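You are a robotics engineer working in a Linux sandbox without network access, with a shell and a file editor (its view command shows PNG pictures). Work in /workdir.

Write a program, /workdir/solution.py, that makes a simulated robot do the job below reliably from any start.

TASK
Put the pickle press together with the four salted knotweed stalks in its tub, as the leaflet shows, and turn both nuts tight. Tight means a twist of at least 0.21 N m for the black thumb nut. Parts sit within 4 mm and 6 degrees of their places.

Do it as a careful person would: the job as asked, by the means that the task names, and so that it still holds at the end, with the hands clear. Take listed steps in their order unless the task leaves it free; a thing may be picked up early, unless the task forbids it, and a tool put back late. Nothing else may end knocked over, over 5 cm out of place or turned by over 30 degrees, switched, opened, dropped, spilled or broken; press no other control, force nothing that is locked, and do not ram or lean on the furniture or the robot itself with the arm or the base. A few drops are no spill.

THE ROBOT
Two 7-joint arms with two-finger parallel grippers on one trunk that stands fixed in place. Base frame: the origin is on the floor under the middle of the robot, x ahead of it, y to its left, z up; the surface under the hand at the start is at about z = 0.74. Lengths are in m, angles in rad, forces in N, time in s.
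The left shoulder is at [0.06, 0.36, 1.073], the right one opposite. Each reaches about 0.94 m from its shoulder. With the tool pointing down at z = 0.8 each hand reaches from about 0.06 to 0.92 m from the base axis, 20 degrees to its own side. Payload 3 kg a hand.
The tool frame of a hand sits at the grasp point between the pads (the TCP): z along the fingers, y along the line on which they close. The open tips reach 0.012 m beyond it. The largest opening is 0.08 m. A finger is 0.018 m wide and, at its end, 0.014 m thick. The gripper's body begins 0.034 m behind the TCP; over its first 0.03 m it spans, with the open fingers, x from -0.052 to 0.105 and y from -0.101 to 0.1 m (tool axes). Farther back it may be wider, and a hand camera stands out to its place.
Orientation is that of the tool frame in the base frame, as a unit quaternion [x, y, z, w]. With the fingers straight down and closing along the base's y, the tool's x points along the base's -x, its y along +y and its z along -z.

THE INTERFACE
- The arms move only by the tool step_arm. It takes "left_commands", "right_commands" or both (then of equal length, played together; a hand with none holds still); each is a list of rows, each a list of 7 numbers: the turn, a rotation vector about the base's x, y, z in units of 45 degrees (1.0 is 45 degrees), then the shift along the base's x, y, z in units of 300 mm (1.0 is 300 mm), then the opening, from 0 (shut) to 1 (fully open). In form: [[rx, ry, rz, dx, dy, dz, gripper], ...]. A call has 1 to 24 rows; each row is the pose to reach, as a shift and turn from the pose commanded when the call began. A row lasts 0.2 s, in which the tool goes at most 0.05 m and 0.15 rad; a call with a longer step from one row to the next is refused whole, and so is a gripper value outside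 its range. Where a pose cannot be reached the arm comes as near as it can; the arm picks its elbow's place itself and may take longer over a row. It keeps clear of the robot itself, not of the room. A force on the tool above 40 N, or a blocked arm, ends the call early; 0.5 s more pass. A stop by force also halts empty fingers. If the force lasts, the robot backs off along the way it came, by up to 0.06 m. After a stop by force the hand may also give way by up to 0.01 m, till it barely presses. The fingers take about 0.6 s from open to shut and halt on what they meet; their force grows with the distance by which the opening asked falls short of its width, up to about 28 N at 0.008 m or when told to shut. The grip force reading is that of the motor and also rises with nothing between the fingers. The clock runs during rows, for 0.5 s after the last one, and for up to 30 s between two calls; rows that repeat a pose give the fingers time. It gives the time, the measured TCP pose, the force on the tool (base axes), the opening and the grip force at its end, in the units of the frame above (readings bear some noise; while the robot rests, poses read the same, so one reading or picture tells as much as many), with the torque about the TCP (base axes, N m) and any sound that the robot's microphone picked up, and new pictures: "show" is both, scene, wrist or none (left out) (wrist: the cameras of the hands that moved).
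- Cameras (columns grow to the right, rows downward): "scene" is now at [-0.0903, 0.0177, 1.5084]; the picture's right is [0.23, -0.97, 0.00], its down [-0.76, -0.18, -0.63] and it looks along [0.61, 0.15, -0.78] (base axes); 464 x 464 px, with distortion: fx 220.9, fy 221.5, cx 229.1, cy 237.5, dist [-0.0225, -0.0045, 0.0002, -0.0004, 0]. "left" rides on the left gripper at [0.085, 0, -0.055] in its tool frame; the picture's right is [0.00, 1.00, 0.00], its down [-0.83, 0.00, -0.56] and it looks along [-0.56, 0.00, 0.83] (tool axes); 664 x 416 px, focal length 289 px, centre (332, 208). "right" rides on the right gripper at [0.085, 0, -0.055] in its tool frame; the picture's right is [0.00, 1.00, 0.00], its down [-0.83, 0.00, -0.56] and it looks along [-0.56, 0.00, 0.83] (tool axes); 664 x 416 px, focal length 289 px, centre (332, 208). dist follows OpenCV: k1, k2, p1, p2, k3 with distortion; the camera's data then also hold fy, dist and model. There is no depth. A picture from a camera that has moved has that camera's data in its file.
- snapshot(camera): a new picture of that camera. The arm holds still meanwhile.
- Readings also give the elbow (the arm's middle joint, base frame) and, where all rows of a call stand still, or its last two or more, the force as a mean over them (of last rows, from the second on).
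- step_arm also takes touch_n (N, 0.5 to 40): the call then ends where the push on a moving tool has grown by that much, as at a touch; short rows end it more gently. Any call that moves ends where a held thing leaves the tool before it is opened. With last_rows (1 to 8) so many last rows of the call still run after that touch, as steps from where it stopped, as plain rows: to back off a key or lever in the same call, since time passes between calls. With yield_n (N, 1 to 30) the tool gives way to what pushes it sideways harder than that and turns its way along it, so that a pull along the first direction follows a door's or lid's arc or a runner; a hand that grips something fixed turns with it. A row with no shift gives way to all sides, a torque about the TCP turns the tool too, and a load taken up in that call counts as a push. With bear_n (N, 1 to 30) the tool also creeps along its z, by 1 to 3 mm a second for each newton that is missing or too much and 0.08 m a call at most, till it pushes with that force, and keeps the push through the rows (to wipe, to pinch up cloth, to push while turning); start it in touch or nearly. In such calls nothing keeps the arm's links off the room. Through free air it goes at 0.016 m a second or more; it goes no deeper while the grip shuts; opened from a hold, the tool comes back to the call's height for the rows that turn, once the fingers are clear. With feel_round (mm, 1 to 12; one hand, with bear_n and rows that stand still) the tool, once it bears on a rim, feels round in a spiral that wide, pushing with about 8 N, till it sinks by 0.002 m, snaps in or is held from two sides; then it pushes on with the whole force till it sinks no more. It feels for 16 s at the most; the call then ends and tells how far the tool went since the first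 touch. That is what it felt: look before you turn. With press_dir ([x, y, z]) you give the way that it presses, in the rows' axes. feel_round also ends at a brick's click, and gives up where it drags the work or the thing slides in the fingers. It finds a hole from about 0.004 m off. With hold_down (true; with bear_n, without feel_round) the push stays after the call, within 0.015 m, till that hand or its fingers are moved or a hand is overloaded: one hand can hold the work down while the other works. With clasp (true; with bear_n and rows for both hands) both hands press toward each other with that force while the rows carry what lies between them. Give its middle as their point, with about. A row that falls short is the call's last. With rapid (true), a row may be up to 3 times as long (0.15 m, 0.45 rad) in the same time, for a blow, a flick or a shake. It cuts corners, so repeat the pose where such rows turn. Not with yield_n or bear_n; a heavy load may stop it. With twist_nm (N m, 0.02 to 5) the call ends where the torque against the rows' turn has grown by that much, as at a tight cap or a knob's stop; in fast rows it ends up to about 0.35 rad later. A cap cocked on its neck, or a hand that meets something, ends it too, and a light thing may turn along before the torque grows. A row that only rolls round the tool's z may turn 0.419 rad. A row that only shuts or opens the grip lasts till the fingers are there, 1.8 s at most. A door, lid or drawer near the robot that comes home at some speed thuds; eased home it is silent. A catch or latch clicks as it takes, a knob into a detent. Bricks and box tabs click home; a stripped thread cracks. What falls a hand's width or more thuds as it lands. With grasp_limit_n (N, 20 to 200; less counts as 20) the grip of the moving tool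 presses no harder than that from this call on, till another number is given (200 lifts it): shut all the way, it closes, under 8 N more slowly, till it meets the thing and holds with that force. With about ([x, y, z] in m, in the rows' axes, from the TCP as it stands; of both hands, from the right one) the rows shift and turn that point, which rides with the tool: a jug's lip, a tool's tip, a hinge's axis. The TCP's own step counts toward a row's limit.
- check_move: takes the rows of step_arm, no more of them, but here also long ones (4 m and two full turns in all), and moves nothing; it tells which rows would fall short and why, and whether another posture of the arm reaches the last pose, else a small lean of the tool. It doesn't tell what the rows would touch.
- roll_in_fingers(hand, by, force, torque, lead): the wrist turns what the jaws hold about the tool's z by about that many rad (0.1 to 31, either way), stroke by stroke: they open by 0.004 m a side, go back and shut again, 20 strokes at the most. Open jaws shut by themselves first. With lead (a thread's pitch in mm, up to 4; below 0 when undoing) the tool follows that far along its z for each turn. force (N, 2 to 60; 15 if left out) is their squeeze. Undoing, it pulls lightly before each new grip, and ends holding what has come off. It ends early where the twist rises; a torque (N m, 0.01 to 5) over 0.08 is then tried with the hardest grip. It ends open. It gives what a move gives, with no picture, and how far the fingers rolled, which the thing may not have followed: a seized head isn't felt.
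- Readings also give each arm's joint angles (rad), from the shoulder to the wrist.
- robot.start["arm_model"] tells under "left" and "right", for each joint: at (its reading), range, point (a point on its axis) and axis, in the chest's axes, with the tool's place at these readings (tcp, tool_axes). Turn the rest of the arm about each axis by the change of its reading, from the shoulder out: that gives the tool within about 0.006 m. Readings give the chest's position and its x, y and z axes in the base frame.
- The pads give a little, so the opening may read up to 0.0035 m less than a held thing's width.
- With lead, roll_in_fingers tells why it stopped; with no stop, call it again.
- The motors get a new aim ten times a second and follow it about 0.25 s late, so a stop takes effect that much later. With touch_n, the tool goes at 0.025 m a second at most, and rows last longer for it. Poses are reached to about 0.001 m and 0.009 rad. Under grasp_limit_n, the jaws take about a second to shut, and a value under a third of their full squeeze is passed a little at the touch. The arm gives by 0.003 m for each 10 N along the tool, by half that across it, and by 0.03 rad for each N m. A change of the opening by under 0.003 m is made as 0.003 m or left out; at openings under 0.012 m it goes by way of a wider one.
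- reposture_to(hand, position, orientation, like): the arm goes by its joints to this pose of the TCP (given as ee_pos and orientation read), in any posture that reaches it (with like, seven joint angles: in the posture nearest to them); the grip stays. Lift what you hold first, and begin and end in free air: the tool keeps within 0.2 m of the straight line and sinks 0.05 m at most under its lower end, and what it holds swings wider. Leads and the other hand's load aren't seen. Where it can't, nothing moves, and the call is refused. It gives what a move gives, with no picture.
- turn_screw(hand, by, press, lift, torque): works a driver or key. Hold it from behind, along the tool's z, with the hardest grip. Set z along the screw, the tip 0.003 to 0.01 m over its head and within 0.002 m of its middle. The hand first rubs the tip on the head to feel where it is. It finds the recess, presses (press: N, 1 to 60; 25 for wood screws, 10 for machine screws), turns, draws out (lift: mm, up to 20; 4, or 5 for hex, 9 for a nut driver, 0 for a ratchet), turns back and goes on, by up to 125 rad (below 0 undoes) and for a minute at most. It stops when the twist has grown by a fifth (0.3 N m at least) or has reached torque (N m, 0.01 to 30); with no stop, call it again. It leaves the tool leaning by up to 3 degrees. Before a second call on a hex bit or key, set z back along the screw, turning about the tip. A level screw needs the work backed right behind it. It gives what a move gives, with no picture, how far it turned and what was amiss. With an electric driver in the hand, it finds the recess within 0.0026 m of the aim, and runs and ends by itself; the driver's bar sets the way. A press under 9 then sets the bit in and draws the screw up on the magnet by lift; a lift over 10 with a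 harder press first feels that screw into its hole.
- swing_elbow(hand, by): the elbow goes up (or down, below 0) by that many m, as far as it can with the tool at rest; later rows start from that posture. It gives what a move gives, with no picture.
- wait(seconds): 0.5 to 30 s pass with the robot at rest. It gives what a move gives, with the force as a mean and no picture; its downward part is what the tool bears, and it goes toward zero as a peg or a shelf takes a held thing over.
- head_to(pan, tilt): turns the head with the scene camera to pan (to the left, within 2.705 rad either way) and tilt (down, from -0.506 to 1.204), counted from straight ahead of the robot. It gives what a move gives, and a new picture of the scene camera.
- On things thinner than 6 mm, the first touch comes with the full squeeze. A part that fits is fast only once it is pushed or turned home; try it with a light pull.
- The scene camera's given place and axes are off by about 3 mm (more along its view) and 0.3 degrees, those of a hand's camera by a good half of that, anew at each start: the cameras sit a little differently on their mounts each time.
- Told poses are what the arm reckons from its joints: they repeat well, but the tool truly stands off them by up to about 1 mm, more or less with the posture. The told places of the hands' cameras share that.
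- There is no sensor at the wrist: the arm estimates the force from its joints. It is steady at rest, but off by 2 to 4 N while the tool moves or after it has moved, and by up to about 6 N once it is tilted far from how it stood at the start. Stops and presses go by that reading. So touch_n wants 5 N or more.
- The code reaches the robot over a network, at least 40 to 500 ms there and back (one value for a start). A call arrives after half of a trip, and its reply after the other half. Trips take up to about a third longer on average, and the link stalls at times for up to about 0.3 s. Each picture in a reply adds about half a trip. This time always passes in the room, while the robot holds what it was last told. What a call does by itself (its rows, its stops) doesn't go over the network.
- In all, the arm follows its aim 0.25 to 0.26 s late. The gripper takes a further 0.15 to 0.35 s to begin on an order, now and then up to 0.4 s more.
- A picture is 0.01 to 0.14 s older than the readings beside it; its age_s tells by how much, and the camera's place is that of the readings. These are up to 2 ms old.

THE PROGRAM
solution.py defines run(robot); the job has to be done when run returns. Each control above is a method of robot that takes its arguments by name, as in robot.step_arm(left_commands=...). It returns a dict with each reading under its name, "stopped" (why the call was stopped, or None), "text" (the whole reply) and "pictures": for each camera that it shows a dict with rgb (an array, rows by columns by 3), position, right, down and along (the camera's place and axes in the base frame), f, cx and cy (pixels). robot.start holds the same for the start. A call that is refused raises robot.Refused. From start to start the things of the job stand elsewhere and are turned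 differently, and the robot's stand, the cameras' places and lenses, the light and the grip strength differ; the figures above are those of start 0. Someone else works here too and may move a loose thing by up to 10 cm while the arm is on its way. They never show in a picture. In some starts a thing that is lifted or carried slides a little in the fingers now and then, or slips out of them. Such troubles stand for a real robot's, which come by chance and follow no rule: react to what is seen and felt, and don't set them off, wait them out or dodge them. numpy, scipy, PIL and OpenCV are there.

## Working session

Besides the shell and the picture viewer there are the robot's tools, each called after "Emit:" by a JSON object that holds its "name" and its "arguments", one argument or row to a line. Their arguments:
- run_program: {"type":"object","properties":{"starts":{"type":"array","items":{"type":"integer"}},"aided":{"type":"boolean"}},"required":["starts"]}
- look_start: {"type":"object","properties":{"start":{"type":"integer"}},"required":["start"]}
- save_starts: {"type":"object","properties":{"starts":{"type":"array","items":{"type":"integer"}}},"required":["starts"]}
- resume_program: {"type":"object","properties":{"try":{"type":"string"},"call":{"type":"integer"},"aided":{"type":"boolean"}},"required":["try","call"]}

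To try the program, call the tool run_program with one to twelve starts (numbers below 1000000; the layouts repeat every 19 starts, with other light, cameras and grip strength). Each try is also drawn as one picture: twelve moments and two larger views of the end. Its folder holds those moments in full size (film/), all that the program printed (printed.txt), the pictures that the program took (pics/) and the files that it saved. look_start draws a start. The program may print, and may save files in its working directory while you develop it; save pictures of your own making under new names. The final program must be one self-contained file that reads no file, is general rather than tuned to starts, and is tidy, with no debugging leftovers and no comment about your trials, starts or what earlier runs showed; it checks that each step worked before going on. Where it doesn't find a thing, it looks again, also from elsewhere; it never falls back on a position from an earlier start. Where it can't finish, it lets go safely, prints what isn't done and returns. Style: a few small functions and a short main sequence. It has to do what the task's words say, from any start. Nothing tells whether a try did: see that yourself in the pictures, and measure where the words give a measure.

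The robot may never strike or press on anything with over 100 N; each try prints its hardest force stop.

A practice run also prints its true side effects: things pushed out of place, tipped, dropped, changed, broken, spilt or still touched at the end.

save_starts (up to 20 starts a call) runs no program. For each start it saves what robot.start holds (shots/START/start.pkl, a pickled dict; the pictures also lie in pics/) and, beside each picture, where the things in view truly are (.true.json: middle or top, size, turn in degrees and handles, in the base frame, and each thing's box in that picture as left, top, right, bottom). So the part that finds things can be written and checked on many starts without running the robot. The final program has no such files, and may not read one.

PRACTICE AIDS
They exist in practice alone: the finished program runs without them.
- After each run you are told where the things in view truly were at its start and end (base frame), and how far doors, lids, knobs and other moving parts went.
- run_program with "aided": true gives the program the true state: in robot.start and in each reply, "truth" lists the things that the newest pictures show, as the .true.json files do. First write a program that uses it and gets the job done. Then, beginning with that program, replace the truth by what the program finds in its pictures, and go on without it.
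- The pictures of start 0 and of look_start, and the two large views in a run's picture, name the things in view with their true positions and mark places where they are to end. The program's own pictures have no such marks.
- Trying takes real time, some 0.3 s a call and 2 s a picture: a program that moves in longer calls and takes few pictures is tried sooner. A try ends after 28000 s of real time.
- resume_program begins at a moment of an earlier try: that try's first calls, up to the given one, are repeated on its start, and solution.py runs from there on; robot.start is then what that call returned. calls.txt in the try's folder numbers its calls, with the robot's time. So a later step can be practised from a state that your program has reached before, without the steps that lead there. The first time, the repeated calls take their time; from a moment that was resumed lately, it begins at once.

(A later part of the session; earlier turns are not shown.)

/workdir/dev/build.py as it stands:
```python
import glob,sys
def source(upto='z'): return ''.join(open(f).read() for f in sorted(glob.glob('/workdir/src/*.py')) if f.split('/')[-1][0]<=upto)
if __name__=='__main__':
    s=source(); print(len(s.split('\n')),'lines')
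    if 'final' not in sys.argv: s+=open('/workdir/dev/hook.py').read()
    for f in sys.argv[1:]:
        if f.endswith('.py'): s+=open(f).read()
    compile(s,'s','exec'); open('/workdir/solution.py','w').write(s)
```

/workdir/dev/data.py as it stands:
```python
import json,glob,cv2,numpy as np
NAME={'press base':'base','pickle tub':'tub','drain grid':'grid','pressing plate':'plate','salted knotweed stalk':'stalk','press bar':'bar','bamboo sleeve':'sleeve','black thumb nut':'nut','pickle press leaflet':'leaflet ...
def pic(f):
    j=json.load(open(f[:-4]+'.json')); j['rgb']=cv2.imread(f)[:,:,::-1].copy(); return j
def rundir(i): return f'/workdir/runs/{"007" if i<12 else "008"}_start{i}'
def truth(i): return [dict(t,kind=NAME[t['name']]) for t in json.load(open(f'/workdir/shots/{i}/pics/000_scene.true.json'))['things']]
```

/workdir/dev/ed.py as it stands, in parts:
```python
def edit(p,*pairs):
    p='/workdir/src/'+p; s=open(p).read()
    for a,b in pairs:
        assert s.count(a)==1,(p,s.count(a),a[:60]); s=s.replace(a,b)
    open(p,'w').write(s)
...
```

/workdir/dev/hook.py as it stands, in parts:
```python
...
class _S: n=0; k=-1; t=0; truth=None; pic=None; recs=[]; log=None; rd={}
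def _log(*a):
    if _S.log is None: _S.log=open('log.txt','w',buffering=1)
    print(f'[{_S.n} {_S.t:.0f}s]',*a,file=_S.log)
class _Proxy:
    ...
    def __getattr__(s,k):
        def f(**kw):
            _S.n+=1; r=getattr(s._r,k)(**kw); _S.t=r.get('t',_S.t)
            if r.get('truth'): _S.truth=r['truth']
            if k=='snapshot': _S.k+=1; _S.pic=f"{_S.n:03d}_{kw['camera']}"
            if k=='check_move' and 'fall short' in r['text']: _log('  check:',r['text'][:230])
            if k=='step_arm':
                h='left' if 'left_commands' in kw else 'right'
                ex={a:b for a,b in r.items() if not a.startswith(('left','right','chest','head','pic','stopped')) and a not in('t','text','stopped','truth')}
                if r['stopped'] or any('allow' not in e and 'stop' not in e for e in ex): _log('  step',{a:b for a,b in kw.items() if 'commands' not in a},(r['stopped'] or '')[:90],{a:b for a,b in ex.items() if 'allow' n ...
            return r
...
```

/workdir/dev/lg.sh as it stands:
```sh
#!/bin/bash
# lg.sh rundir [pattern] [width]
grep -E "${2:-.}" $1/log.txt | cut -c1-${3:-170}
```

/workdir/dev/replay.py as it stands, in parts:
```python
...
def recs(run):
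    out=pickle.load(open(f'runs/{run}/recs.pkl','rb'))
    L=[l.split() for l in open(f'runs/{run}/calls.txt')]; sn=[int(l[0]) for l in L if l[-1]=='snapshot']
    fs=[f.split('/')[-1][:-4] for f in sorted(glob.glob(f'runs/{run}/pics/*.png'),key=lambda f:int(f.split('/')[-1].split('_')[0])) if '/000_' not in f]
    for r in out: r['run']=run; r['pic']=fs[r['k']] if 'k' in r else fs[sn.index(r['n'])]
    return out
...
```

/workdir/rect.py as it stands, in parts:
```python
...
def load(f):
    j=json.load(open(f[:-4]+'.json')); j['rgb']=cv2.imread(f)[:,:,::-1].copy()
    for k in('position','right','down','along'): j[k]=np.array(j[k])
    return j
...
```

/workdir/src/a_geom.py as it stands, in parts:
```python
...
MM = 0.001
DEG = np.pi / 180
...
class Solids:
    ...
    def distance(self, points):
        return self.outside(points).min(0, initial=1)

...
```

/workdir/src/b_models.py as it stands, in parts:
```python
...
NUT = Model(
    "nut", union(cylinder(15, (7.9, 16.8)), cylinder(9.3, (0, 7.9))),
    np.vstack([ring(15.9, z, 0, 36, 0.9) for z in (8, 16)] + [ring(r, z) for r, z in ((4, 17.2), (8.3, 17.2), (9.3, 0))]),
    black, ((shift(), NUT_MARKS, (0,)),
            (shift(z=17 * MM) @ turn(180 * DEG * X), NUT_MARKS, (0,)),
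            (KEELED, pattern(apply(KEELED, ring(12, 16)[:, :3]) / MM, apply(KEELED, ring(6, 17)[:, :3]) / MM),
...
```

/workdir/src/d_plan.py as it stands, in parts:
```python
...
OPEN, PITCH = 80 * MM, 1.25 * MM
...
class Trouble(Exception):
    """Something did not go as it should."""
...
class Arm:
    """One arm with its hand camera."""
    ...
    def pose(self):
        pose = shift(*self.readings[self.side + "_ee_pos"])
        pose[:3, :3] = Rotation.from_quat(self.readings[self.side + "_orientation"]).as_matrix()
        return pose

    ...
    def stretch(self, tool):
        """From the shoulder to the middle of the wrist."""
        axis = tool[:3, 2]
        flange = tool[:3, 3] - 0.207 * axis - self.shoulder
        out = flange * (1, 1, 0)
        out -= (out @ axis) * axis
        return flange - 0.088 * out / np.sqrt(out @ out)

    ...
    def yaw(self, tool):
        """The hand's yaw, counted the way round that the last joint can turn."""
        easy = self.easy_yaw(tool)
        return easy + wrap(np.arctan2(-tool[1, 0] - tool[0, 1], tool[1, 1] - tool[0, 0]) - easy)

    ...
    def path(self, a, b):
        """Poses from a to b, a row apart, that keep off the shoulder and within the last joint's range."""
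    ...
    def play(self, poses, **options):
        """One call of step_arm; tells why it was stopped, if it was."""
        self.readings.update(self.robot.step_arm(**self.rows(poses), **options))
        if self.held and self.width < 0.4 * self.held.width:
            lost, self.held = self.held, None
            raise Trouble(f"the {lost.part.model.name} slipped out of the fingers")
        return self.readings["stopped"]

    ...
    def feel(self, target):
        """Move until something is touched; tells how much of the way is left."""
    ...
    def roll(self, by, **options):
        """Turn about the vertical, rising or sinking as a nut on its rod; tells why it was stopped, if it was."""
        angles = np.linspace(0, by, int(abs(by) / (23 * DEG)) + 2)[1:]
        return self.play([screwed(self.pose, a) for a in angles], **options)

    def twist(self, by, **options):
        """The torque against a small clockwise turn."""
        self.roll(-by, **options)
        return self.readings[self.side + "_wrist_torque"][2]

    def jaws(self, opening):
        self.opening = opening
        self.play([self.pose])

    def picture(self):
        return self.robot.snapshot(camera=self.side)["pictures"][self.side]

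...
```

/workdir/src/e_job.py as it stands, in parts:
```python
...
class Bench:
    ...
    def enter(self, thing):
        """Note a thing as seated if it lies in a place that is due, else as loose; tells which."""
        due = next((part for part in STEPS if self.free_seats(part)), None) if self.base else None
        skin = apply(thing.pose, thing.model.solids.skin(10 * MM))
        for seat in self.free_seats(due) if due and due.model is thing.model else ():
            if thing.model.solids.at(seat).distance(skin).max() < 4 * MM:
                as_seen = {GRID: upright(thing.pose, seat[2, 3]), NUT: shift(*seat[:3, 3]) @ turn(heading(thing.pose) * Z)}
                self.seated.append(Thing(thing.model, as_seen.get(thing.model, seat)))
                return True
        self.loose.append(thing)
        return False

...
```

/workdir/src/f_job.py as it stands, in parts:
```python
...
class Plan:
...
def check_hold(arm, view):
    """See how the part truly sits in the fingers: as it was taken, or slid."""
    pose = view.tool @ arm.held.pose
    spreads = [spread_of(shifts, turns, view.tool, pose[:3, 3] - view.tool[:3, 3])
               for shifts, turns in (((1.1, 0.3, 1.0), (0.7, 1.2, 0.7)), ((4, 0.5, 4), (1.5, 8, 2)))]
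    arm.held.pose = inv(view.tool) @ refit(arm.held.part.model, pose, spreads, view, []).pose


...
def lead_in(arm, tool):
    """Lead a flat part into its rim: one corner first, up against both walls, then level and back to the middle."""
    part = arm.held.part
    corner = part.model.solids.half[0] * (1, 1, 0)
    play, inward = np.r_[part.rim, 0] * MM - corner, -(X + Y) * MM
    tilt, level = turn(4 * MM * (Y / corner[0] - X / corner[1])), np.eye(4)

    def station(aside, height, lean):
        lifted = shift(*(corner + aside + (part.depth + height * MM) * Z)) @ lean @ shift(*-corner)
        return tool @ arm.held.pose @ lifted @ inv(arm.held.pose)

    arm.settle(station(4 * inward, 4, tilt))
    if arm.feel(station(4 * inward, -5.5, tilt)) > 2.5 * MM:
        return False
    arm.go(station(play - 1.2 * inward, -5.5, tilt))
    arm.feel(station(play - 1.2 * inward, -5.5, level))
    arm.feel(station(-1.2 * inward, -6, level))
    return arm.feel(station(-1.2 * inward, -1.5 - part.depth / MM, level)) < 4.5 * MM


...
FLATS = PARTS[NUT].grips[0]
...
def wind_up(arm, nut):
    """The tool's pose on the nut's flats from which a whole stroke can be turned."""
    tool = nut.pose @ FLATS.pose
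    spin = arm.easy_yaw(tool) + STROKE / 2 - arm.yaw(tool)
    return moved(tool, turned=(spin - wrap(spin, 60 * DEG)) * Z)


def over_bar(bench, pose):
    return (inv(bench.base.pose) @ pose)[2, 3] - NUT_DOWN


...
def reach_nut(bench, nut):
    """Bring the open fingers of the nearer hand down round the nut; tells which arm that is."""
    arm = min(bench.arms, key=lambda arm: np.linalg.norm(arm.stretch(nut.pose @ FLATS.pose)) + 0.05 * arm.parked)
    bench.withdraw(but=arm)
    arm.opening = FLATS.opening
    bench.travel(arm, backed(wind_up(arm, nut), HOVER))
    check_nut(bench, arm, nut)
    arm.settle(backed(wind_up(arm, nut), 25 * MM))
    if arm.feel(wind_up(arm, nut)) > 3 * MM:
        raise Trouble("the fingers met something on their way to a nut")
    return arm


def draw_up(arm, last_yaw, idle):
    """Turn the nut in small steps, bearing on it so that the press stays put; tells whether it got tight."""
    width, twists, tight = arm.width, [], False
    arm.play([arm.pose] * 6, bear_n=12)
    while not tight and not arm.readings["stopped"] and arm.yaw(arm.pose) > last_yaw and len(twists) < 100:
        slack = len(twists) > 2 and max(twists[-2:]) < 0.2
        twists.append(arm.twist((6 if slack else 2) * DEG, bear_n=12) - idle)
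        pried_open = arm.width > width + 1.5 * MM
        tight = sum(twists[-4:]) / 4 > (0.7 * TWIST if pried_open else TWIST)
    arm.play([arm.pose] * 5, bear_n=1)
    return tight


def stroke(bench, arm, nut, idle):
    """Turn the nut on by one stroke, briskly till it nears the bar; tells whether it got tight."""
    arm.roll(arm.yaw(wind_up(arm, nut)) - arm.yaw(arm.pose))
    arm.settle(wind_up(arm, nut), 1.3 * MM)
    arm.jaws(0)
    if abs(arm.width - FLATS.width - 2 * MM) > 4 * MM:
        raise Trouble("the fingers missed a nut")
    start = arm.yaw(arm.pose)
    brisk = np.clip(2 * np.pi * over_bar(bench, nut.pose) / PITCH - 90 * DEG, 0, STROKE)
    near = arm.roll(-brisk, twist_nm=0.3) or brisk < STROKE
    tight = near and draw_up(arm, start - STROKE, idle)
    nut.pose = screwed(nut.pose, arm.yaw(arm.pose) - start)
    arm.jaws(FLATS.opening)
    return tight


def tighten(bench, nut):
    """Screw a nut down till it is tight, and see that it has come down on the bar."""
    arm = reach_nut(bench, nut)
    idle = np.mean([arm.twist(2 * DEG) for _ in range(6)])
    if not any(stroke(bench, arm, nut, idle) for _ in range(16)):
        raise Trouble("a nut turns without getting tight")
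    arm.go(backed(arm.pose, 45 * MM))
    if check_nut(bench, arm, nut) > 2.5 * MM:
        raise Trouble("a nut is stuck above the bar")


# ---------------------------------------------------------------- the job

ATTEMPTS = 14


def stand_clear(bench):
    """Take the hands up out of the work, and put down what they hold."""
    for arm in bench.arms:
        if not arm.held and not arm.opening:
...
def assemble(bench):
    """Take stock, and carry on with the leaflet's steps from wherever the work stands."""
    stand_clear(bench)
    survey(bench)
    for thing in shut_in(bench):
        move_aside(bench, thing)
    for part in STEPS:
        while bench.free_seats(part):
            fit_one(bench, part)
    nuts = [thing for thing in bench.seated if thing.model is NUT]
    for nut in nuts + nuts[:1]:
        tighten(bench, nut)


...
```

View /workdir/v/s0.png

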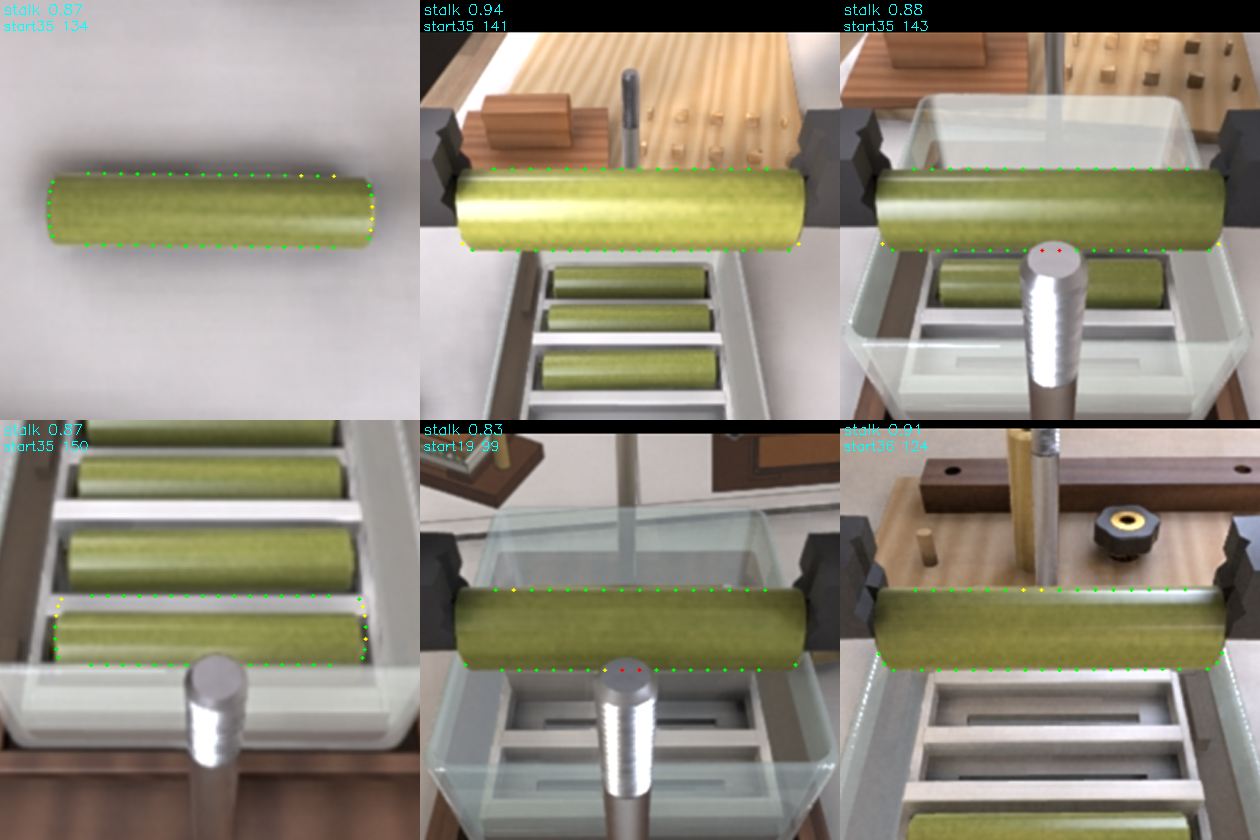

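```bash
cd /workdir && cat > dev/final.py <<'E'
import sys,pickle,glob,numpy as np
sys.path[:0]=['dev']
from data import NAME
np.set_printoptions(suppress=True,linewidth=220)
def offsets(truth):
    B=[t for t in truth if NAME.get(t['name'])=='base']
    if not B: return None
    b=B[0]; a=np.radians(b['yaw']); R=np.array([[np.cos(a),np.sin(a)],[-np.sin(a),np.cos(a)]]); out={}
    for t in truth:
        n=NAME.get(t['name'])
        if n in('tub','grid','plate','stalk','sleeve','bar','nut'):
            p=R@(np.array(t['centre'][:2])-b['centre'][:2])*1e3
            xs={'stalk':(-39,-13,13,39),'sleeve':(-83,83),'nut':(-83,83)}.get(n,(0,))
            x=min(xs,key=lambda x:abs(x-p[0])); d=p-(x,0)
            if np.hypot(*d)<15: out[(n,x)]=d
    return out
if __name__=='__main__':
  for d in sys.argv[1:]:
    R=pickle.load(open(d+'/recs.pkl','rb')); acc={}
    for r in R[-9:]:
        for k,v in (offsets(r['truth'] or []) or {}).items(): acc.setdefault(k,[]).append(v)
    o={k:np.mean(v,0) for k,v in acc.items()}
    f=lambda k:'%4.1f,%4.1f'%tuple(o[k]) if k in o else '    -    '
    print(d[-11:],'tub',f(('tub',0)),'grid',f(('grid',0)),'plate',f(('plate',0)),'stalks',' | '.join(f(('stalk',x)) for x in (-39,-13,13,39)),' max %.1f'%max(np.hypot(*v) for v in o.values()))
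E
python3 dev/final.py runs/021_* runs/019_*
```

```text
021_start21 tub -1.0,-0.2 grid -1.0,-0.2 plate -1.1,-1.2 stalks -2.2,-0.7 | -1.2,-1.1 | -2.0,-0.3 | -1.9,-0.6  max 2.3
021_start26 tub  1.0, 1.0 grid -0.0, 1.0 plate -0.3,-0.0 stalks -0.0, 0.3 | -0.3,-0.2 | -0.3,-0.8 |  0.7, 0.7  max 1.4
021_start29 tub -1.2,-0.8 grid -1.2,-0.8 plate -1.0, 0.2 stalks  0.4,-0.5 | -0.3,-0.8 | -0.9,-0.4 |  0.1,-0.6  max 1.4
021_start30 tub -1.0,-1.0 grid -1.2,-2.1 plate -1.0,-1.0 stalks -0.3,-1.8 | -2.2,-3.7 |  0.1,-2.4 | -1.1,-3.2  max 4.3
021_start32 tub -1.2,-1.2 grid -2.3,-0.3 plate -1.2,-1.2 stalks -2.3, 0.5 | -2.3,-0.8 | -3.2,-0.9 | -3.0,-1.2  max 3.3
021_start35 tub -0.1,-1.0 grid -0.1,-1.0 plate -1.1,-0.9 stalks -0.3,-0.8 | -1.1,-0.6 | -0.7,-0.6 | -0.9,-1.1  max 1.4
021_start36 tub  0.6, 1.0 grid  1.7, 0.0 plate  0.0, 0.0 stalks  1.9, 1.4 |  0.9, 1.9 |  1.0, 1.2 |  1.0, 0.7  max 2.4
021_start37 tub  1.1, 1.3 grid  1.9, 2.4 plate  1.1, 1.3 stalks  1.3, 2.8 |  0.7, 1.9 |  1.1, 2.6 |  2.5, 2.1  max 3.2
021_start38 tub  1.9, 1.0 grid  1.7, 2.0 plate  1.1,-0.2 stalks  2.5, 1.7 |  2.5, 2.2 |  0.9, 1.8 |  1.9, 2.5  max 3.3
021_start39 tub -0.6,-1.3 grid -1.5,-1.7 plate -0.6,-1.3 stalks -1.1,-1.2 | -0.3,-1.7 | -2.4,-2.3 | -2.9,-1.4  max 3.3
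019_start19 tub  0.9, 1.1 grid -0.1, 1.0 plate -0.4, 0.3 stalks -0.2, 0.7 | -1.1, 0.7 | -0.1, 2.2 |  0.1, 1.0  max 2.2
019_start28 tub  1.0, 1.0 grid -0.0, 1.0 plate -0.0, 1.0 stalks -1.0,-1.7 |  1.0,-0.2 | -0.0, 1.2 | -1.0, 1.3  max 2.0
019_start32 tub -0.2, 1.0 grid -0.1, 2.0 plate  0.2, 0.4 stalks -0.3, 3.6 | -0.1, 0.6 | -0.7, 1.3 |  0.8, 0.6  max 3.6
019_start33 tub  0.6, 0.8 grid  0.7, 2.1 plate -0.2, 1.0 stalks  1.9, 2.2 |  1.0, 3.2 |  1.5, 2.3 |  1.8, 2.1  max 3.3
```

```bash
cd /workdir && dev/lg.sh runs/021_start29 . 250 | awk -F'[][ ]' '($2>305 && $2<345) || ($2>500 && $2<560)' | grep -v 'refit base' | head -50; echo; dev/lg.sh runs/021_start37 . 250 | awk -F'[][ ]' '($2>10 && $2<35) || ($2>135 && $2<175)' | grep -v 'refit base' | head -40
```

```text
[307 396s]  refit nut held m0.89 d[-0.1 -0.  -0. ] r[ 0.1 -0.   0.4] err[ 0.5  0.4 -0.4] yaw100
[307 396s]  refit press m0.70/0.65 d[ 0.  -0.2 -0.1] r[0.1 0.  0.1] err[ 0.4  0.3 -0.1] yaw-170
[309 398s]   step {'touch_n': 8} stopped in row 1 (right hand): the force on the tool changed by as much as was asked; the   T -0.26 F [2.0, 1.1, 0.4] w 0.0278 q7 -0.848 z 0.8624
[309 398s]  insert True d[-0.3  0.1  0.4] r[ 0.1  0.2 -0.2]
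[313 402s]  refit press m0.80 d[-0.3  0.3 -0. ] r[ 0.1 -0.  -0.2] err[ 0.1  0.6 -0. ] yaw-170
[313 402s]  refit nut m0.94 d[-0.1 -0.1 -0. ] r[ 0.1 -0.1 -1. ] err[-0.1  0.5  0.2] yaw99
[316 407s] PICK nut left at [ 0.315 -0.286  0.749] g[0] cost 1.5 lean 0,0
[319 412s]  refit nut m0.87 d[-0.8 -1.7  0. ] r[ 0.1  0.  -5. ] err[-0.1 -1.6  0.4] yaw106
[321 414s] TROUBLE the left arm does not get where it should
[333 427s] identify True lea0.68 pic0.74 fit0.92 nut0.88 seated 11 | 
[336 435s] PICK nut left at [ 0.315 -0.286  0.749] g[0] cost 1.0 lean 0,0
[339 439s]  refit nut m0.93 d[-1.  -0.8 -0.1] r[-0.  -0.  -0.5] err[-0.1 -0.8  0.3] yaw106
[344 446s]  picked True 0.0278
[501 645s]  refit press m0.78/0.79 d[ 0.9 -0.1  0. ] r[-0.   0.1 -0.1] err[-0.5 -0.9  0. ] yaw-170
[501 645s]  refit nut m0.84 d[ 0.   0.  -0.3] r[-0.   0.   1.1] err[-0.3  0.1  0. ] yaw100
[501 645s]  nut height 7.26 count 7.55
[541 718s]   step {} stopped in row 1 (right hand): the force on the tool passed its limit at 40 N (the reading  T -0.23 F [2.4, 0.3, -0.9] w 0.0458 q7 1.873 z 0.8568

[12 12s] identify True lea0.79 pic0.64 fit0.94 pla0.86 bar0.86 gri0.90 tub0.75 sta0.91 sta0.89 sta0.81 sta0.81 nut0.89 nut0.83 sle0.89 sle0.85 seated 0 | 
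[15 24s] PICK tub left at [0.691 0.317 0.746] g[5] cost 0.7 lean 5,0
[18 28s]  refit tub m0.24/0.23 d[ 2.2 -0.7 -0.4] r[0.  0.2 4.1] err[-44.3  15.8   4.9] yaw156
[18 28s] TROUBLE the tub is not where it was
[31 45s] identify True lea0.78 pic0.60 fit0.94 pla0.82 bar0.87 gri0.92 tub0.74 sta0.89 sta0.84 sta0.84 sta0.79 nut0.89 nut0.83 sle0.86 sle0.85 seated 0 | tuberr[-2.  -0.6  3.7] yaw156
[34 55s] PICK tub left at [0.736 0.3   0.743] g[5] cost 1.0 lean 2,0
[136 185s]  refit stalk held m0.82 d[-0.  -0.3  0.6] r[-0.1 -0.  -0.1] err[-0.3 -0.7 -0.1] yaw178
[136 185s]  refit press m0.74/0.74 d[-0.2 -0.   0.2] r[-0.  -0.  -0.1] err[-0.1  0.4  0.2] yaw-92
[138 187s]  refit stalk held m0.86 d[ 0.1 -0.2 -0.1] r[-0.1 -0.1 -0.1] err[ 0.3 -0.6 -0.4] yaw178
[138 187s]  refit press m0.69/0.68 d[-0.6  0.4  0.1] r[-0.   0.1 -0. ] err[-0.3  0.7  0.1] yaw-92
[140 190s]  insert True d[-0.5  0.1 31.2] r[0.3 0.  0.2]
[144 193s]  refit press m0.74/0.72 d[-0.3 -0.2  0.2] r[0.  0.1 0.1] err[-0.4  0.5  0.2] yaw-92
[144 193s]  refit stalk m0.89 d[-0.2  0.1  0.3] r[-0.   0.1  0.2] err[-0.  -0.   0.3] yaw178
[145 193s] PICK stalk left at [0.717 0.169 0.748] g[0] cost 2.9 lean 15,0
[148 200s]  refit stalk m0.81 d[ 0.1 -0.5  0.1] r[0.  0.  0.5] err[ 0.2 -0.5 -0.7] yaw-75
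[152 205s]   step {} stopped in row 1 (left hand): the force on the tool passed its limit at 40 N (the readings  T -0.12 F [-0.3, 1.6, 3.0] w 0.0692 q7 0.735 z 0.7619
[153 207s]  picked True 0.0692
[156 212s]  refit stalk held m0.66/0.77 d[ 0.   0.2 -0.5] r[0.1 0.  0.1] err[-0.7 -0.2 -0.3] yaw178
[156 212s]  refit press m0.77/0.77 d[-0.2 -0.1  0.1] r[0.1 0.1 0.1] err[-0.3  0.2  0.1] yaw-92
[158 214s]  refit stalk held m0.71/0.75 d[-0.1  0.2  0. ] r[0.1 0.3 0.2] err[-0.1 -0.2  0.4] yaw178
[158 214s]  refit press m0.75/0.75 d[-0.1  0.1  0.2] r[-0.1  0.1 -0.1] err[-0.1  0.2  0.2] yaw-92
[161 218s]  insert True d[-0.4 -0.5 31.4] r[-0.2 -0.3  0.4]
[165 221s]  refit press m0.74/0.74 d[-0.1 -0.1  0.1] r[-0.   0.1  0.1] err[-0.2  0.3  0.1] yaw-92
[165 221s]  refit stalk m0.77/0.80 d[-0.6  0.3  0.2] r[ 0.  -0.3 -0.3] err[0.  0.9 0.2] yaw178
[166 221s] PICK plate left at [0.454 0.175 0.75 ] g[0] cost 0.2 lean 0,0
[170 228s]  refit plate m0.93 d[-0.3 -0.5 -0.2] r[ 0.1 -0.1  0. ] err[-0.5 -0.7  0.4] yaw12
```

```bash
cd /workdir && sed -n 534,545p runs/021_start29/calls.txt; grep -h "40 N" runs/0[12]*/log.txt | grep -v bear_n | cut -c1-200 | head -20; cat > /tmp/x.py <<'E'
def run(robot):
    rd=dict(robot.start); arm=Arm(robot,rd,'right'); arm.opening=0.046
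    print(rd['text'][:900])
    arm.roll(240*DEG); print(rd['text'][:1500])
    import PIL.Image
    PIL.Image.fromarray(np.asarray(arm.picture()['rgb'],np.uint8)).save('a.png')
E
python3 dev/build.py final /tmp/x.py
```

```text
534 704.0 s step_arm
535 707.3 s step_arm
536 708.5 s step_arm
537 711.3 s step_arm
538 712.2 s step_arm
539 713.4 s step_arm
540 717.1 s step_arm
541 718.1 s step_arm
542 720.9 s step_arm
543 722.7 s step_arm
544 725.5 s step_arm
545 727.1 s step_arm
[291 333s]   step {'touch_n': 8} stopped in row 1 (right hand): the force on the tool passed its limit at 40 N (the reading {'stops so far': '1, the hardest at 40 N'} T 0.27 F [-0.5, -1.6, 0.3] w 0.03
[292 334s]   step {}  {'stops so far': '1, the hardest at 40 N'} T 0.08 F [-0.7, -0.8, -1.7] w 0.0316 q7 -0.478 z 0.8699
[293 335s]   step {'touch_n': 8} stopped in row 1 (right hand): the force on the tool passed its limit at 40 N (the reading {'stops so far': '2, the hardest at 40 N'} T 0.12 F [-0.5, -0.7, -2.3] w 0.0
[294 336s]   step {'touch_n': 8}  {'stops so far': '2, the hardest at 40 N'} T 0.04 F [-0.5, -0.8, -1.7] w 0.0316 q7 -0.548 z 0.8815
[295 337s]   step {}  {'stops so far': '2, the hardest at 40 N'} T 0.01 F [-0.5, 0.1, -1.9] w 0.0316 q7 -0.667 z 0.8956
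[296 338s]   step {}  {'stops so far': '2, the hardest at 40 N'} T 0.01 F [-0.3, -0.8, -2.1] w 0.0316 q7 -0.682 z 0.8964
[298 340s]   step {}  {'stops so far': '2, the hardest at 40 N'} T -0.04 F [-1.0, -0.1, -2.4] w 0.0316 q7 -1.079 z 1.0502
[299 342s]   step {}  {'stops so far': '2, the hardest at 40 N'} T 0.04 F [0.2, -0.1, -1.6] w 0.0316 q7 -0.51 z 1.0498
[300 346s]   step {}  {'stops so far': '2, the hardest at 40 N'} T 0.1 F [-1.0, -1.3, 1.3] w 0.08 q7 0.164 z 1.0504
[301 347s]   step {}  {'stops so far': '2, the hardest at 40 N'} T 0.07 F [-1.9, -0.1, 0.2] w 0.08 q7 0.171 z 1.0303
[303 349s]   step {}  {'stops so far': '2, the hardest at 40 N'} T 0.21 F [-1.9, -0.4, -1.4] w 0.08 q7 0.086 z 1.0302
[304 350s]   step {}  {'stops so far': '2, the hardest at 40 N'} T 0.17 F [-2.8, 0.2, 0.6] w 0.08 q7 0.096 z 0.9706
[306 354s]   step {}  {'stops so far': '2, the hardest at 40 N'} T 0.19 F [-0.6, 0.0, -2.1] w 0.0316 q7 -1.063 z 1.0501
[307 356s]   step {}  {'stops so far': '2, the hardest at 40 N'} T 0.12 F [-1.0, 0.2, -2.2] w 0.0316 q7 -0.555 z 0.8911
[309 358s]   step {}  {'stops so far': '2, the hardest at 40 N'} T 0.12 F [-1.0, -0.8, -1.8] w 0.0316 q7 -1.063 z 1.0495
[310 361s]   step {}  {'stops so far': '2, the hardest at 40 N'} T 0.06 F [-0.4, 0.0, -2.2] w 0.0316 q7 -0.513 z 1.0509
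[311 363s]   step {}  {'stops so far': '2, the hardest at 40 N'} T 0.01 F [-2.4, 0.1, -1.1] w 0.08 q7 0.072 z 1.0292
[312 365s]   step {}  {'stops so far': '2, the hardest at 40 N'} T 0.19 F [-2.0, 0.6, -1.3] w 0.08 q7 0.182 z 1.0298
[314 367s]   step {}  {'stops so far': '2, the hardest at 40 N'} T 0.01 F [-2.2, 0.6, -0.2] w 0.08 q7 0.068 z 1.0305
[315 368s]   step {}  {'stops so far': '2, the hardest at 40 N'} T 0.19 F [-3.1, 0.0, -0.3] w 0.08 q7 0.094 z 0.9703
1541 lines
```

Emit:
{"name": "resume_program", "arguments": {
  "try": "runs/021_start29",
  "call": 540
}}

```text
start 29: the program ran to its end; ended at 720 s after 2 calls; force stops 0; side effects: none; picture: runs/023_start29/film.png
truly, at the start (base frame, m): press base middle [0.363, -0.098, 0.798], turned -170.0 degrees; pickle tub middle [0.537, 0.242, 0.768], turned -172.0 degrees; drain grid middle [0.336, 0.379, 0.756], turned 165.0 degrees; pressing plate middle [0.29, 0.164, 0.767], turned 119.0 degrees; salted knotweed stalk middle [0.491, -0.208, 0.748], turned -1.0 degrees; salted knotweed stalk middle [0.414, 0.128, 0.757], turned -91.0 degrees; salted knotweed stalk middle [0.548, 0.031, 0.748], turned -75.0 degrees; salted knotweed stalk middle [0.373, 0.003, 0.748], turned 144.0 degrees; press bar middle [0.389, -0.341, 0.757], turned -4.0 degrees; bamboo sleeve middle [0.553, -0.359, 0.75], turned -92.0 degrees; bamboo sleeve middle [0.428, -0.278, 0.78], turned -94.0 degrees; black thumb nut middle [0.363, -0.274, 0.757], turned 86.0 degrees; black thumb nut middle [0.314, -0.286, 0.757], turned 106.0 degrees; pickle press leaflet middle [0.713, -0.101, 0.873], turned -94.0 degrees; fittings board middle [0.391, -0.306, 0.753], turned -94.0 degrees; pickling board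 middle [0.373, 0.203, 0.749], turned -91.0 degrees
truly, at the end (base frame, m): press base middle [0.363, -0.097, 0.798], turned -170.0 degrees; pickle tub middle [0.363, -0.096, 0.782], turned -170.0 degrees; pressing plate middle [0.363, -0.097, 0.803], turned 9.0 degrees; salted knotweed stalk middle [0.376, -0.094, 0.776], turned -80.0 degrees; salted knotweed stalk middle [0.401, -0.09, 0.776], turned -80.0 degrees; press bar middle [0.362, -0.098, 0.829], turned 9.0 degrees; bamboo sleeve middle [0.28, -0.111, 0.791], turned 31.0 degrees; black thumb nut middle [0.444, -0.083, 0.846], turned 69.0 degrees; black thumb nut middle [0.281, -0.111, 0.848], turned -125.0 degrees; fittings board middle [0.391, -0.306, 0.753], turned -94.0 degrees; pickling board middle [0.373, 0.203, 0.749], turned -91.0 degrees; pickle press leaflet middle [0.713, -0.101, 0.873], turned -94.0 degrees
t: 717.1
left_ee_pos: [0.4099, 0.5997, 1.0506]
left_orientation: [0.0, 1.0, -0.001, -0.001]
left_wrist_force: [-0.2, 1.5, 2.6]
left_wrist_torque: [-0.05, 0.21, -0.02]
left_gripper_width: 0.046
left_gripper_force: 0.0
left_joint angles: [-0.354, -0.358, -0.236, 2.494, -0.098, 1.0, -0.522]
left_elbow: [0.0199, 0.366, 1.3971]
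right_ee_pos: [0.2815, -0.1119, 0.8568]
right_orientation: [0.177, 0.984, 0.003, 0.001]
right_wrist_force: [1.8, 0.7, -1.4]
right_wrist_torque: [-0.21, 0.11, -0.17]
right_gripper_width: 0.0278
right_gripper_force: 43.7
right_joint angles: [2.026, -0.487, -1.429, 2.864, -0.99, 0.581, 1.873]
right_elbow: [0.194, -0.4481, 1.3579]
right joints allow a turn about the tool's z of: [0.524, -5.76]
chest position: [0.0, 0.0001, 1.0729]
chest axes: [[1.0, 0.0, 0.0], [0.0, 1.0, 0.0], [0.0, 0.0, 1.0]]
head pan, tilt: [0.105, 1.044]
t: 720.0
left_ee_pos: [0.4098, 0.5997, 1.0506]
left_orientation: [0.0, 1.0, -0.001, -0.001]
left_wrist_force: [-1.2, 0.9, 0.9]
left_wrist_torque: [0.03, -0.12, 0.03]
left_gripper_width: 0.046
left_gripper_force: 0.1
left_joint angles: [-0.354, -0.358, -0.236, 2.494, -0.098, 1.0, -0.522]
left_elbow: [0.0199, 0.366, 1.3971]
right_ee_pos: [0.2813, -0.1112, 0.8584]
right_orientation: [0.94, 0.341, -0.002, 0.001]
right_wrist_force: [2.0, 1.3, -1.7]
right_wrist_torque: [-0.15, 0.24, -0.17]
right_gripper_width: 0.0458
right_gripper_force: 0.0
right_joint angles: [2.108, -1.052, -1.56, 2.81, -1.374, 1.089, -2.108]
right_elbow: [0.2709, -0.553, 1.2301]
right joints allow a turn about the tool's z of: [4.712, -1.571]
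chest position: [-0.0001, -0.0, 1.0729]
chest axes: [[1.0, 0.0001, 0.0001], [-0.0001, 1.0, 0.0], [-0.0001, 0.0, 1.0]]
head pan, tilt: [0.105, 1.044]
```

```bash
cd /workdir && for s in 37 38 39 36 35 30 26; do echo == $s; dev/lg.sh runs/021_start$s 'TIGHTEN|draw_up|refit press|bear_n' 200 | awk '/TIGHTEN/{f=1} f' | grep -v TIGHTEN | sed -E 's/refit press m([0-9./]+) (d\[[^]]*\]) (r\[[^]]*\]).*yaw/press \2 \3 yaw/' | grep -E 'draw_up True|press|bear' | cut -c1-175 | awk '/draw_up/{p=1;print;next} p{print;p=0}'; done
```

```text
== 37
[397 541s]  draw_up True idle -0.18 turned 18 0.27 0.23 0.30 0.34 0.28 0.27 0.37 0.54 0.54 w 0.0279 Fz 0.2
[400 543s]  press d[ 0.9 -0.6  0.1] r[-0.1 -0.1 -0.2] yaw-93
[489 679s]  draw_up True idle -0.14 turned 42 0.14 0.13 0.15' 0.15' 0.35' 0.30 0.29 0.29 0.32 0.24 0.29 0.44 0.66 0.52 w 0.0279 Fz 3.9
[492 681s]  press d[-0.3  0.7  0.1] r[-0.   0.  -0.3] yaw-100
[522 714s]  draw_up True idle -0.13 turned 26 -0.02 0.23 0.33 0.22 0.30 0.47 0.37 0.25 0.19 0.22 0.46 0.57 0.72 w 0.0279 Fz 7.8
[525 717s]  press d[ 6.5 -1.3  0. ] r[-0.  -0.  -5.3] yaw-105
== 38
[379 544s]  draw_up True idle 0.22 turned 32 -0.04 0.10 0.13 0.23' 0.13 0.21 0.22 0.08 0.18 0.59' 0.54 0.62 w 0.0281 Fz 1.0
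[382 548s]  press d[-0.4  2.5  0.1] r[ 0.1  0.1 -2.1] yaw-7
[471 694s]  draw_up True idle 0.17 turned 32 0.10 0.08 0.12 0.23' 0.33 0.28 0.34 0.30 0.31 0.28 0.34 0.44 0.56 0.59 w 0.0281 Fz 0.8
[474 697s]  press d[-1.1 -1.5  0. ] r[-0.  -0.  -0.7] yaw-8
[500 730s]  draw_up True idle 0.16 turned 18 0.17 0.45 0.45 0.62 0.05 0.47 0.24 0.57 0.82 w 0.0281 Fz 1.5
[503 732s]  press d[2.2 8.3 0. ] r[ 0.1  0.1 -6.5] yaw-14
== 39
[435 534s]  draw_up True idle 0.01 turned 30 0.04 0.14 -0.09 0.30' 0.22 0.23 0.17 0.31 0.21 0.27 0.38 0.61 0.43 w 0.0279 Fz 3.6
[438 537s]  press d[-0.5  0.5  0. ] r[ 0.  -0.1 -0.7] yaw159
[562 694s]  draw_up True idle -0.13 turned 20 -0.03 0.10 0.16 0.37' 0.25 0.53 0.45 0.63 w 0.0279 Fz 0.8
[565 696s]  press d[ 0.2  0.1 -0.1] r[ 0.1  0.  -0.5] yaw159
[586 717s]  draw_up True idle -0.08 turned 8 0.33 0.36 0.68 0.58 w 0.0279 Fz 0.9
[589 719s]  press d[-1.  -1.9  0.2] r[ 0.   0.  -2.1] yaw157
== 36
[364 469s]  draw_up True idle 0.06 turned 23 -0.12 -0.00 0.03 0.24' 0.33 0.35 0.30 0.38 0.61 0.57 w 0.0281 Fz 2.0
[367 471s]  press d[ 0.5 -0.2  0.1] r[-0.1 -0.  -0. ] yaw-90
[452 598s]  draw_up True idle 0.01 turned 20 0.27 0.23 0.20 0.14 0.24 0.35 0.23 0.39 0.56 0.52 w 0.0281 Fz 0.6
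[455 601s]  press d[ 0.6 -0.1  0.1] r[ 0.   0.1 -0.5] yaw-91
[479 626s]  draw_up True idle 0.10 turned 14 0.50 0.30 0.19 0.45 0.30 0.51 0.53 w 0.0281 Fz 0.2
[482 628s]  press d[ 3.  -0.3  0. ] r[-0.1  0.1 -2.8] yaw-94
== 35
[394 554s]  draw_up True idle 0.02 turned 36 -0.01 0.04 0.07 0.18' 0.29' 0.29 0.41 0.40 0.31 0.51 0.36 0.45 0.36 0.50 w 0.03 Fz 1.6
[397 556s]  press d[-0.5 -0.4 -0.1] r[-0.1  0.  -0.6] yaw-84
[484 689s]  draw_up True idle -0.02 turned 20 0.24 0.22 0.16 0.37 0.40 0.38 0.41 0.41 0.45 0.46 w 0.0281 Fz 1.3
[487 692s]  press d[ 0.1 -0.2  0. ] r[-0.  -0.  -0.3] yaw-84
[507 715s]  draw_up True idle 0.00 turned 8 0.48 0.39 0.71 0.49 w 0.0281 Fz 2.7
[510 718s]  press d[ 1.8 -0.2 -0.1] r[-0.2 -0.1 -1.2] yaw-85
== 30
[397 498s]  draw_up True idle -0.02 turned 23 0.09 0.07 0.23 0.08 0.10 0.33' 0.23 0.47 0.55 0.64 w 0.0282 Fz -0.8
[400 500s]  press d[ 0.9 -0.2  0.1] r[ 0.  -0.1 -0.2] yaw178
[487 633s]  draw_up True idle -0.01 turned 28 0.06 0.11 0.03 0.19' 0.27' 0.33 0.23 0.46 0.63 0.57 w 0.0282 Fz 1.6
[490 635s]  press d[ 0.7 -0.4 -0.1] r[-0.   0.  -0.1] yaw177
[512 659s]  draw_up True idle 0.00 turned 8 0.53 0.65 0.49 0.70 w 0.0282 Fz 0.9
[515 662s]  press d[-0.4 -0.2  0.1] r[0. 0. 0.] yaw178
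== 26
[439 577s]  draw_up True idle 0.07 turned 26 0.42 0.36 0.46 0.35 0.25 0.31 0.26 0.31 0.42 0.25 0.49 0.52 0.52 w 0.0286 Fz 0.3
[442 579s]  press d[-0.6  3.3  0. ] r[ 0.1  0.1 -2.7] yaw180
[585 776s]  draw_up True idle -0.03 turned 23 0.24 0.28 0.27 0.33 0.37 0.34 0.41 0.33 0.32 0.47 0.43 0.49 w 0.0286 Fz 4.4
[588 779s]  press d[-1.1 -0.5  0. ] r[ 0.   0.1 -0.1] yaw179
[608 803s]  draw_up True idle 0.05 turned 5 0.54 0.57 0.60 w 0.0291 Fz 2.9
[611 806s]  press d[-0.6  0.2  0.1] r[ 0.1  0.  -0.3] yaw179
```

```bash
cd /workdir && dev/lg.sh runs/021_start37 . 250 | awk -F'[][ ]' '($2>330 && $2<530)' | grep -v 'refit base' | sed 's/{.stops so far[^}]*}//' | grep -v "step {.*}   T" | cut -c1-190 | head -40
```

```text
[343 463s]  draw_up False idle -0.18 turned 78 0.01 -0.02 -0.00' 0.05' -0.01' 0.08' -0.03' -0.07' -0.02' 0.02' 0.06' -0.04' 0.03' 0.01' w 0.0277 Fz 0.3
[381 522s]  draw_up False idle -0.18 turned 78 -0.00' 0.08' 0.06' 0.08' 0.07' 0.09' 0.11' 0.23' 0.21 0.23 0.23 0.24 0.21 0.20 w 0.0279 Fz 0.3
[397 541s]  draw_up True idle -0.18 turned 18 0.27 0.23 0.30 0.34 0.28 0.27 0.37 0.54 0.54 w 0.0279 Fz 0.2
[400 543s]  refit press m0.75/0.74 d[ 0.9 -0.6  0.1] r[-0.1 -0.1 -0.2] err[-0.2 -0.2  0.1] yaw-93
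[400 543s]  refit nut m0.84 d[-0.   0.1  0.5] r[ 0.   0.  -0.3] err[ 0.1 -0.2  0.3] yaw38
[400 543s]  nut height 0.51 count -0.02
[400 543s] TIGHTEN
[403 546s]  refit press m0.75/0.74 d[0.1 0.5 0. ] r[ 0.1 -0.1 -0.2] err[-0. -0.  0.] yaw-93
[403 546s]  refit nut m0.83 d[-0.1 -0.1  0.6] r[ 0.  -0.   1.7] err[0.1 1.  0.9] yaw-122
[403 546s]  nut height 8.19 count 7.55
[467 654s]  draw_up False idle -0.14 turned 77 -0.06 -0.01 -0.04' -0.02' 0.02' -0.02' -0.04' 0.02' 0.14' 0.16' 0.17' 0.19' 0.13' 0.16' w 0.0279 Fz 1.3
[489 679s]  draw_up True idle -0.14 turned 42 0.14 0.13 0.15' 0.15' 0.35' 0.30 0.29 0.29 0.32 0.24 0.29 0.44 0.66 0.52 w 0.0279 Fz 3.9
[492 681s]  refit press m0.61/0.68 d[-0.3  0.7  0.1] r[-0.   0.  -0.3] err[10.8 -1.   0.1] yaw-100
[492 681s]  refit nut m0.91 d[0.  0.1 0.5] r[ 0.  -0.   0.4] err[0.3 0.  0.2] yaw-164
[492 681s]  nut height 0.41 count -0.10
[492 681s] TIGHTEN
[495 686s]  refit press m0.33/0.74 d[-9.2  1.2  0.1] r[ 0.  -0.1 -6.9] err[1.4 0.4 0.1] yaw-100
[495 686s]  refit nut m0.81 d[-0.1  0.   0.4] r[ 0. -0. -1.] err[0.9 0.6 0.2] yaw31
[495 686s]  nut height 0.41 count -0.02
[522 714s]  draw_up True idle -0.13 turned 26 -0.02 0.23 0.33 0.22 0.30 0.47 0.37 0.25 0.19 0.22 0.46 0.57 0.72 w 0.0279 Fz 7.8
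[525 717s]  refit press m0.53/0.73 d[ 6.5 -1.3  0. ] r[-0.  -0.  -5.3] err[0.7 0.  0. ] yaw-105
[525 717s]  refit nut m0.89 d[-0.   0.   0.4] r[-0.  0.  7.] err[0.1 0.9 0.2] yaw5
[525 717s]  nut height 0.32 count -0.11
[527 724s] END
```

```bash
cd /workdir && cp -r src /tmp/src_v3b && cat dev/ed.py && python3 - <<'E'
exec(open('dev/ed.py').read())
edit('src/e_job.py',("distance(skin).max() < 4 * MM","distance(skin).max() < 5.5 * MM"))
edit('src/d_plan.py',("""        self.opening = opening
        self.play([self.pose])
""","""        self.opening = opening
        if self.play([self.pose]):
            self.play([self.pose])
"""))
edit('src/f_job.py',
("((4, 0.5, 4), (1.5, 8, 2))","((3, 0.5, 8), (1.5, 6, 2))"),
('''    """Lead a flat part into its rim: one corner first, up against both walls, then level and back to the middle."""''',
 '''    """Lead a flat part into its rim: one corner first and up against both walls. Then level it,
    nudge the rim back to where it stood, and go down in the middle."""'''),
("""    arm.feel(station(-1.2 * inward, -6, level))
    return arm.feel(station(-1.2 * inward, -1.5 - part.depth / MM, level)) < 4.5 * MM
""","""    arm.feel(station(-play, -6, level))
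    arm.feel(station(0, -6, level))
    return arm.feel(station(0, -1.5 - part.depth / MM, level)) < 4.5 * MM
"""),
('''    """Bring the open fingers of the nearer hand down round the nut; tells which arm that is."""
    arm = min(bench.arms, key=lambda arm: np.linalg.norm(arm.stretch(nut.pose @ FLATS.pose)) + 0.05 * arm.parked)
''','''    """Bring open fingers down round the nut; tells which arm. A cramped one would swing its elbow wide."""
    arm = min(bench.arms, key=lambda arm: abs(np.linalg.norm(arm.stretch(nut.pose @ FLATS.pose)) - 0.43))
'''),
("""        twists.append(arm.twist((6 if slack else 2) * DEG, bear_n=12) - idle)
""","""        twists.append(arm.twist((6 if slack else 2) * DEG, bear_n=min(14 + 2 * len(twists), 17)) - idle)
"""),
("""    arm.roll(arm.yaw(wind_up(arm, nut)) - arm.yaw(arm.pose))
""","""    if arm.roll(arm.yaw(wind_up(arm, nut)) - arm.yaw(arm.pose)):
        raise Trouble("the hand cannot turn round a nut")
"""),
("""        raise Trouble("a nut is stuck above the bar")
""","""        raise Trouble("a nut is stuck above the bar")


def tighten_both(bench):
    \"\"\"Tighten the nuts by turns, as each may ease the other, till one is found to be still tight.\"\"\"
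    for count, nut in enumerate(3 * [thing for thing in bench.seated if thing.model is NUT]):
        before = nut.pose[2, 3]
        tighten(bench, nut)
        if count > 1 and before - nut.pose[2, 3] < PITCH * 13 / 360:
            return
"""),
("""    nuts = [thing for thing in bench.seated if thing.model is NUT]
    for nut in nuts + nuts[:1]:
        tighten(bench, nut)
""","""    tighten_both(bench)
"""))
E
grep -n "nut.pose" src/f_job.py
```

```text
def edit(p,*pairs):
    p='/workdir/src/'+p; s=open(p).read()
    for a,b in pairs:
        assert s.count(a)==1,(p,s.count(a),a[:60]); s=s.replace(a,b)
    open(p,'w').write(s)
def swap(p,start,end,new):
    p='/workdir/src/'+p; s=open(p).read(); a=s.index(start); b=s.index(end,a) if end else len(s); open(p,'w').write(s[:a]+new+s[b:])
285:    tool = nut.pose @ FLATS.pose
299:    seen = refit(NUT, nut.pose, [spread_of((0.4, 0.4, 2), (0.5, 0.5, 5))], view, bench.covers(nut))
302:    nut.pose = shift(*nut.pose[:3, 3]) @ turn(heading(seen.pose) * Z)
308:    arm = min(bench.arms, key=lambda arm: np.linalg.norm(arm.stretch(nut.pose @ FLATS.pose)) + 0.05 * arm.parked)
340:    brisk = np.clip(2 * np.pi * over_bar(bench, nut.pose) / PITCH - 90 * DEG, 0, STROKE)
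343:    nut.pose = screwed(nut.pose, arm.yaw(arm.pose) - start)Traceback (most recent call last):
  File "<stdin>", line 2, in <module>
  File "<string>", line 2, in edit
FileNotFoundError: [Errno 2] No such file or directory: '/workdir/src/src/e_job.py'
```

```bash
cd /workdir && python3 - <<'E'
exec(open('dev/ed.py').read())
edit('e_job.py',("distance(skin).max() < 4 * MM","distance(skin).max() < 5.5 * MM"))
edit('d_plan.py',("""        self.opening = opening
        self.play([self.pose])
""","""        self.opening = opening
        if self.play([self.pose]):
            self.play([self.pose])
"""))
edit('f_job.py',
("((4, 0.5, 4), (1.5, 8, 2))","((3, 0.5, 8), (1.5, 6, 2))"),
('''    """Lead a flat part into its rim: one corner first, up against both walls, then level and back to the middle."""''',
 '''    """Lead a flat part into its rim: one corner first and up against both walls. Then level it,
    nudge the rim back to where it stood, and go down in the middle."""'''),
("""    arm.feel(station(-1.2 * inward, -6, level))
    return arm.feel(station(-1.2 * inward, -1.5 - part.depth / MM, level)) < 4.5 * MM
""","""    arm.feel(station(-play, -6, level))
    arm.feel(station(0, -6, level))
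    return arm.feel(station(0, -1.5 - part.depth / MM, level)) < 4.5 * MM
"""),
('''    """Bring the open fingers of the nearer hand down round the nut; tells which arm that is."""
    arm = min(bench.arms, key=lambda arm: np.linalg.norm(arm.stretch(nut.pose @ FLATS.pose)) + 0.05 * arm.parked)
''','''    """Bring open fingers down round the nut; tells which arm. A cramped one would swing its elbow wide."""
    arm = min(bench.arms, key=lambda arm: abs(np.linalg.norm(arm.stretch(nut.pose @ FLATS.pose)) - 0.43))
'''),
("""        twists.append(arm.twist((6 if slack else 2) * DEG, bear_n=12) - idle)
""","""        twists.append(arm.twist((6 if slack else 2) * DEG, bear_n=min(14 + 2 * len(twists), 17)) - idle)
"""),
("""    arm.roll(arm.yaw(wind_up(arm, nut)) - arm.yaw(arm.pose))
""","""    if arm.roll(arm.yaw(wind_up(arm, nut)) - arm.yaw(arm.pose)):
        raise Trouble("the hand cannot turn round a nut")
"""),
("""        raise Trouble("a nut is stuck above the bar")
""","""        raise Trouble("a nut is stuck above the bar")


def tighten_both(bench):
    \"\"\"Tighten the nuts by turns, as each may ease the other, till one is found to be still tight.\"\"\"
    for count, nut in enumerate(3 * [thing for thing in bench.seated if thing.model is NUT]):
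        before = over_bar(bench, nut.pose)
        tighten(bench, nut)
        if count > 1 and before - over_bar(bench, nut.pose) < PITCH * 13 / 360:
            return
"""),
("""    nuts = [thing for thing in bench.seated if thing.model is NUT]
    for nut in nuts + nuts[:1]:
        tighten(bench, nut)
""","""    tighten_both(bench)
"""))
s=open('dev/hook.py').read()
s=s.replace("""                ex={a:b""","""                for hh in('left','right'):
                    y=abs(r[hh+'_elbow'][1])
                    if y>_S.el[hh]+0.015: _S.el[hh]=y; _log('  elbow',hh,r[hh+'_elbow'],'tool',r[hh+'_ee_pos'])
                ex={a:b""").replace("rd={}","rd={}; el=dict(left=.55,right=.47)")
s=s.replace("any('allow' not in e and 'stop' not in e for e in ex)","any('allow' not in e and 'so far' not in e for e in ex)").replace("if 'allow' not in a and 'stop' not in a}","if 'allow' not in a and 'so far' not in a}")
open('dev/hook.py','w').write(s)
E
python3 dev/build.py && sed -i 's/^ATTEMPTS = 14/ATTEMPTS = 6/' solution.py
```

```text
1552 lines
```

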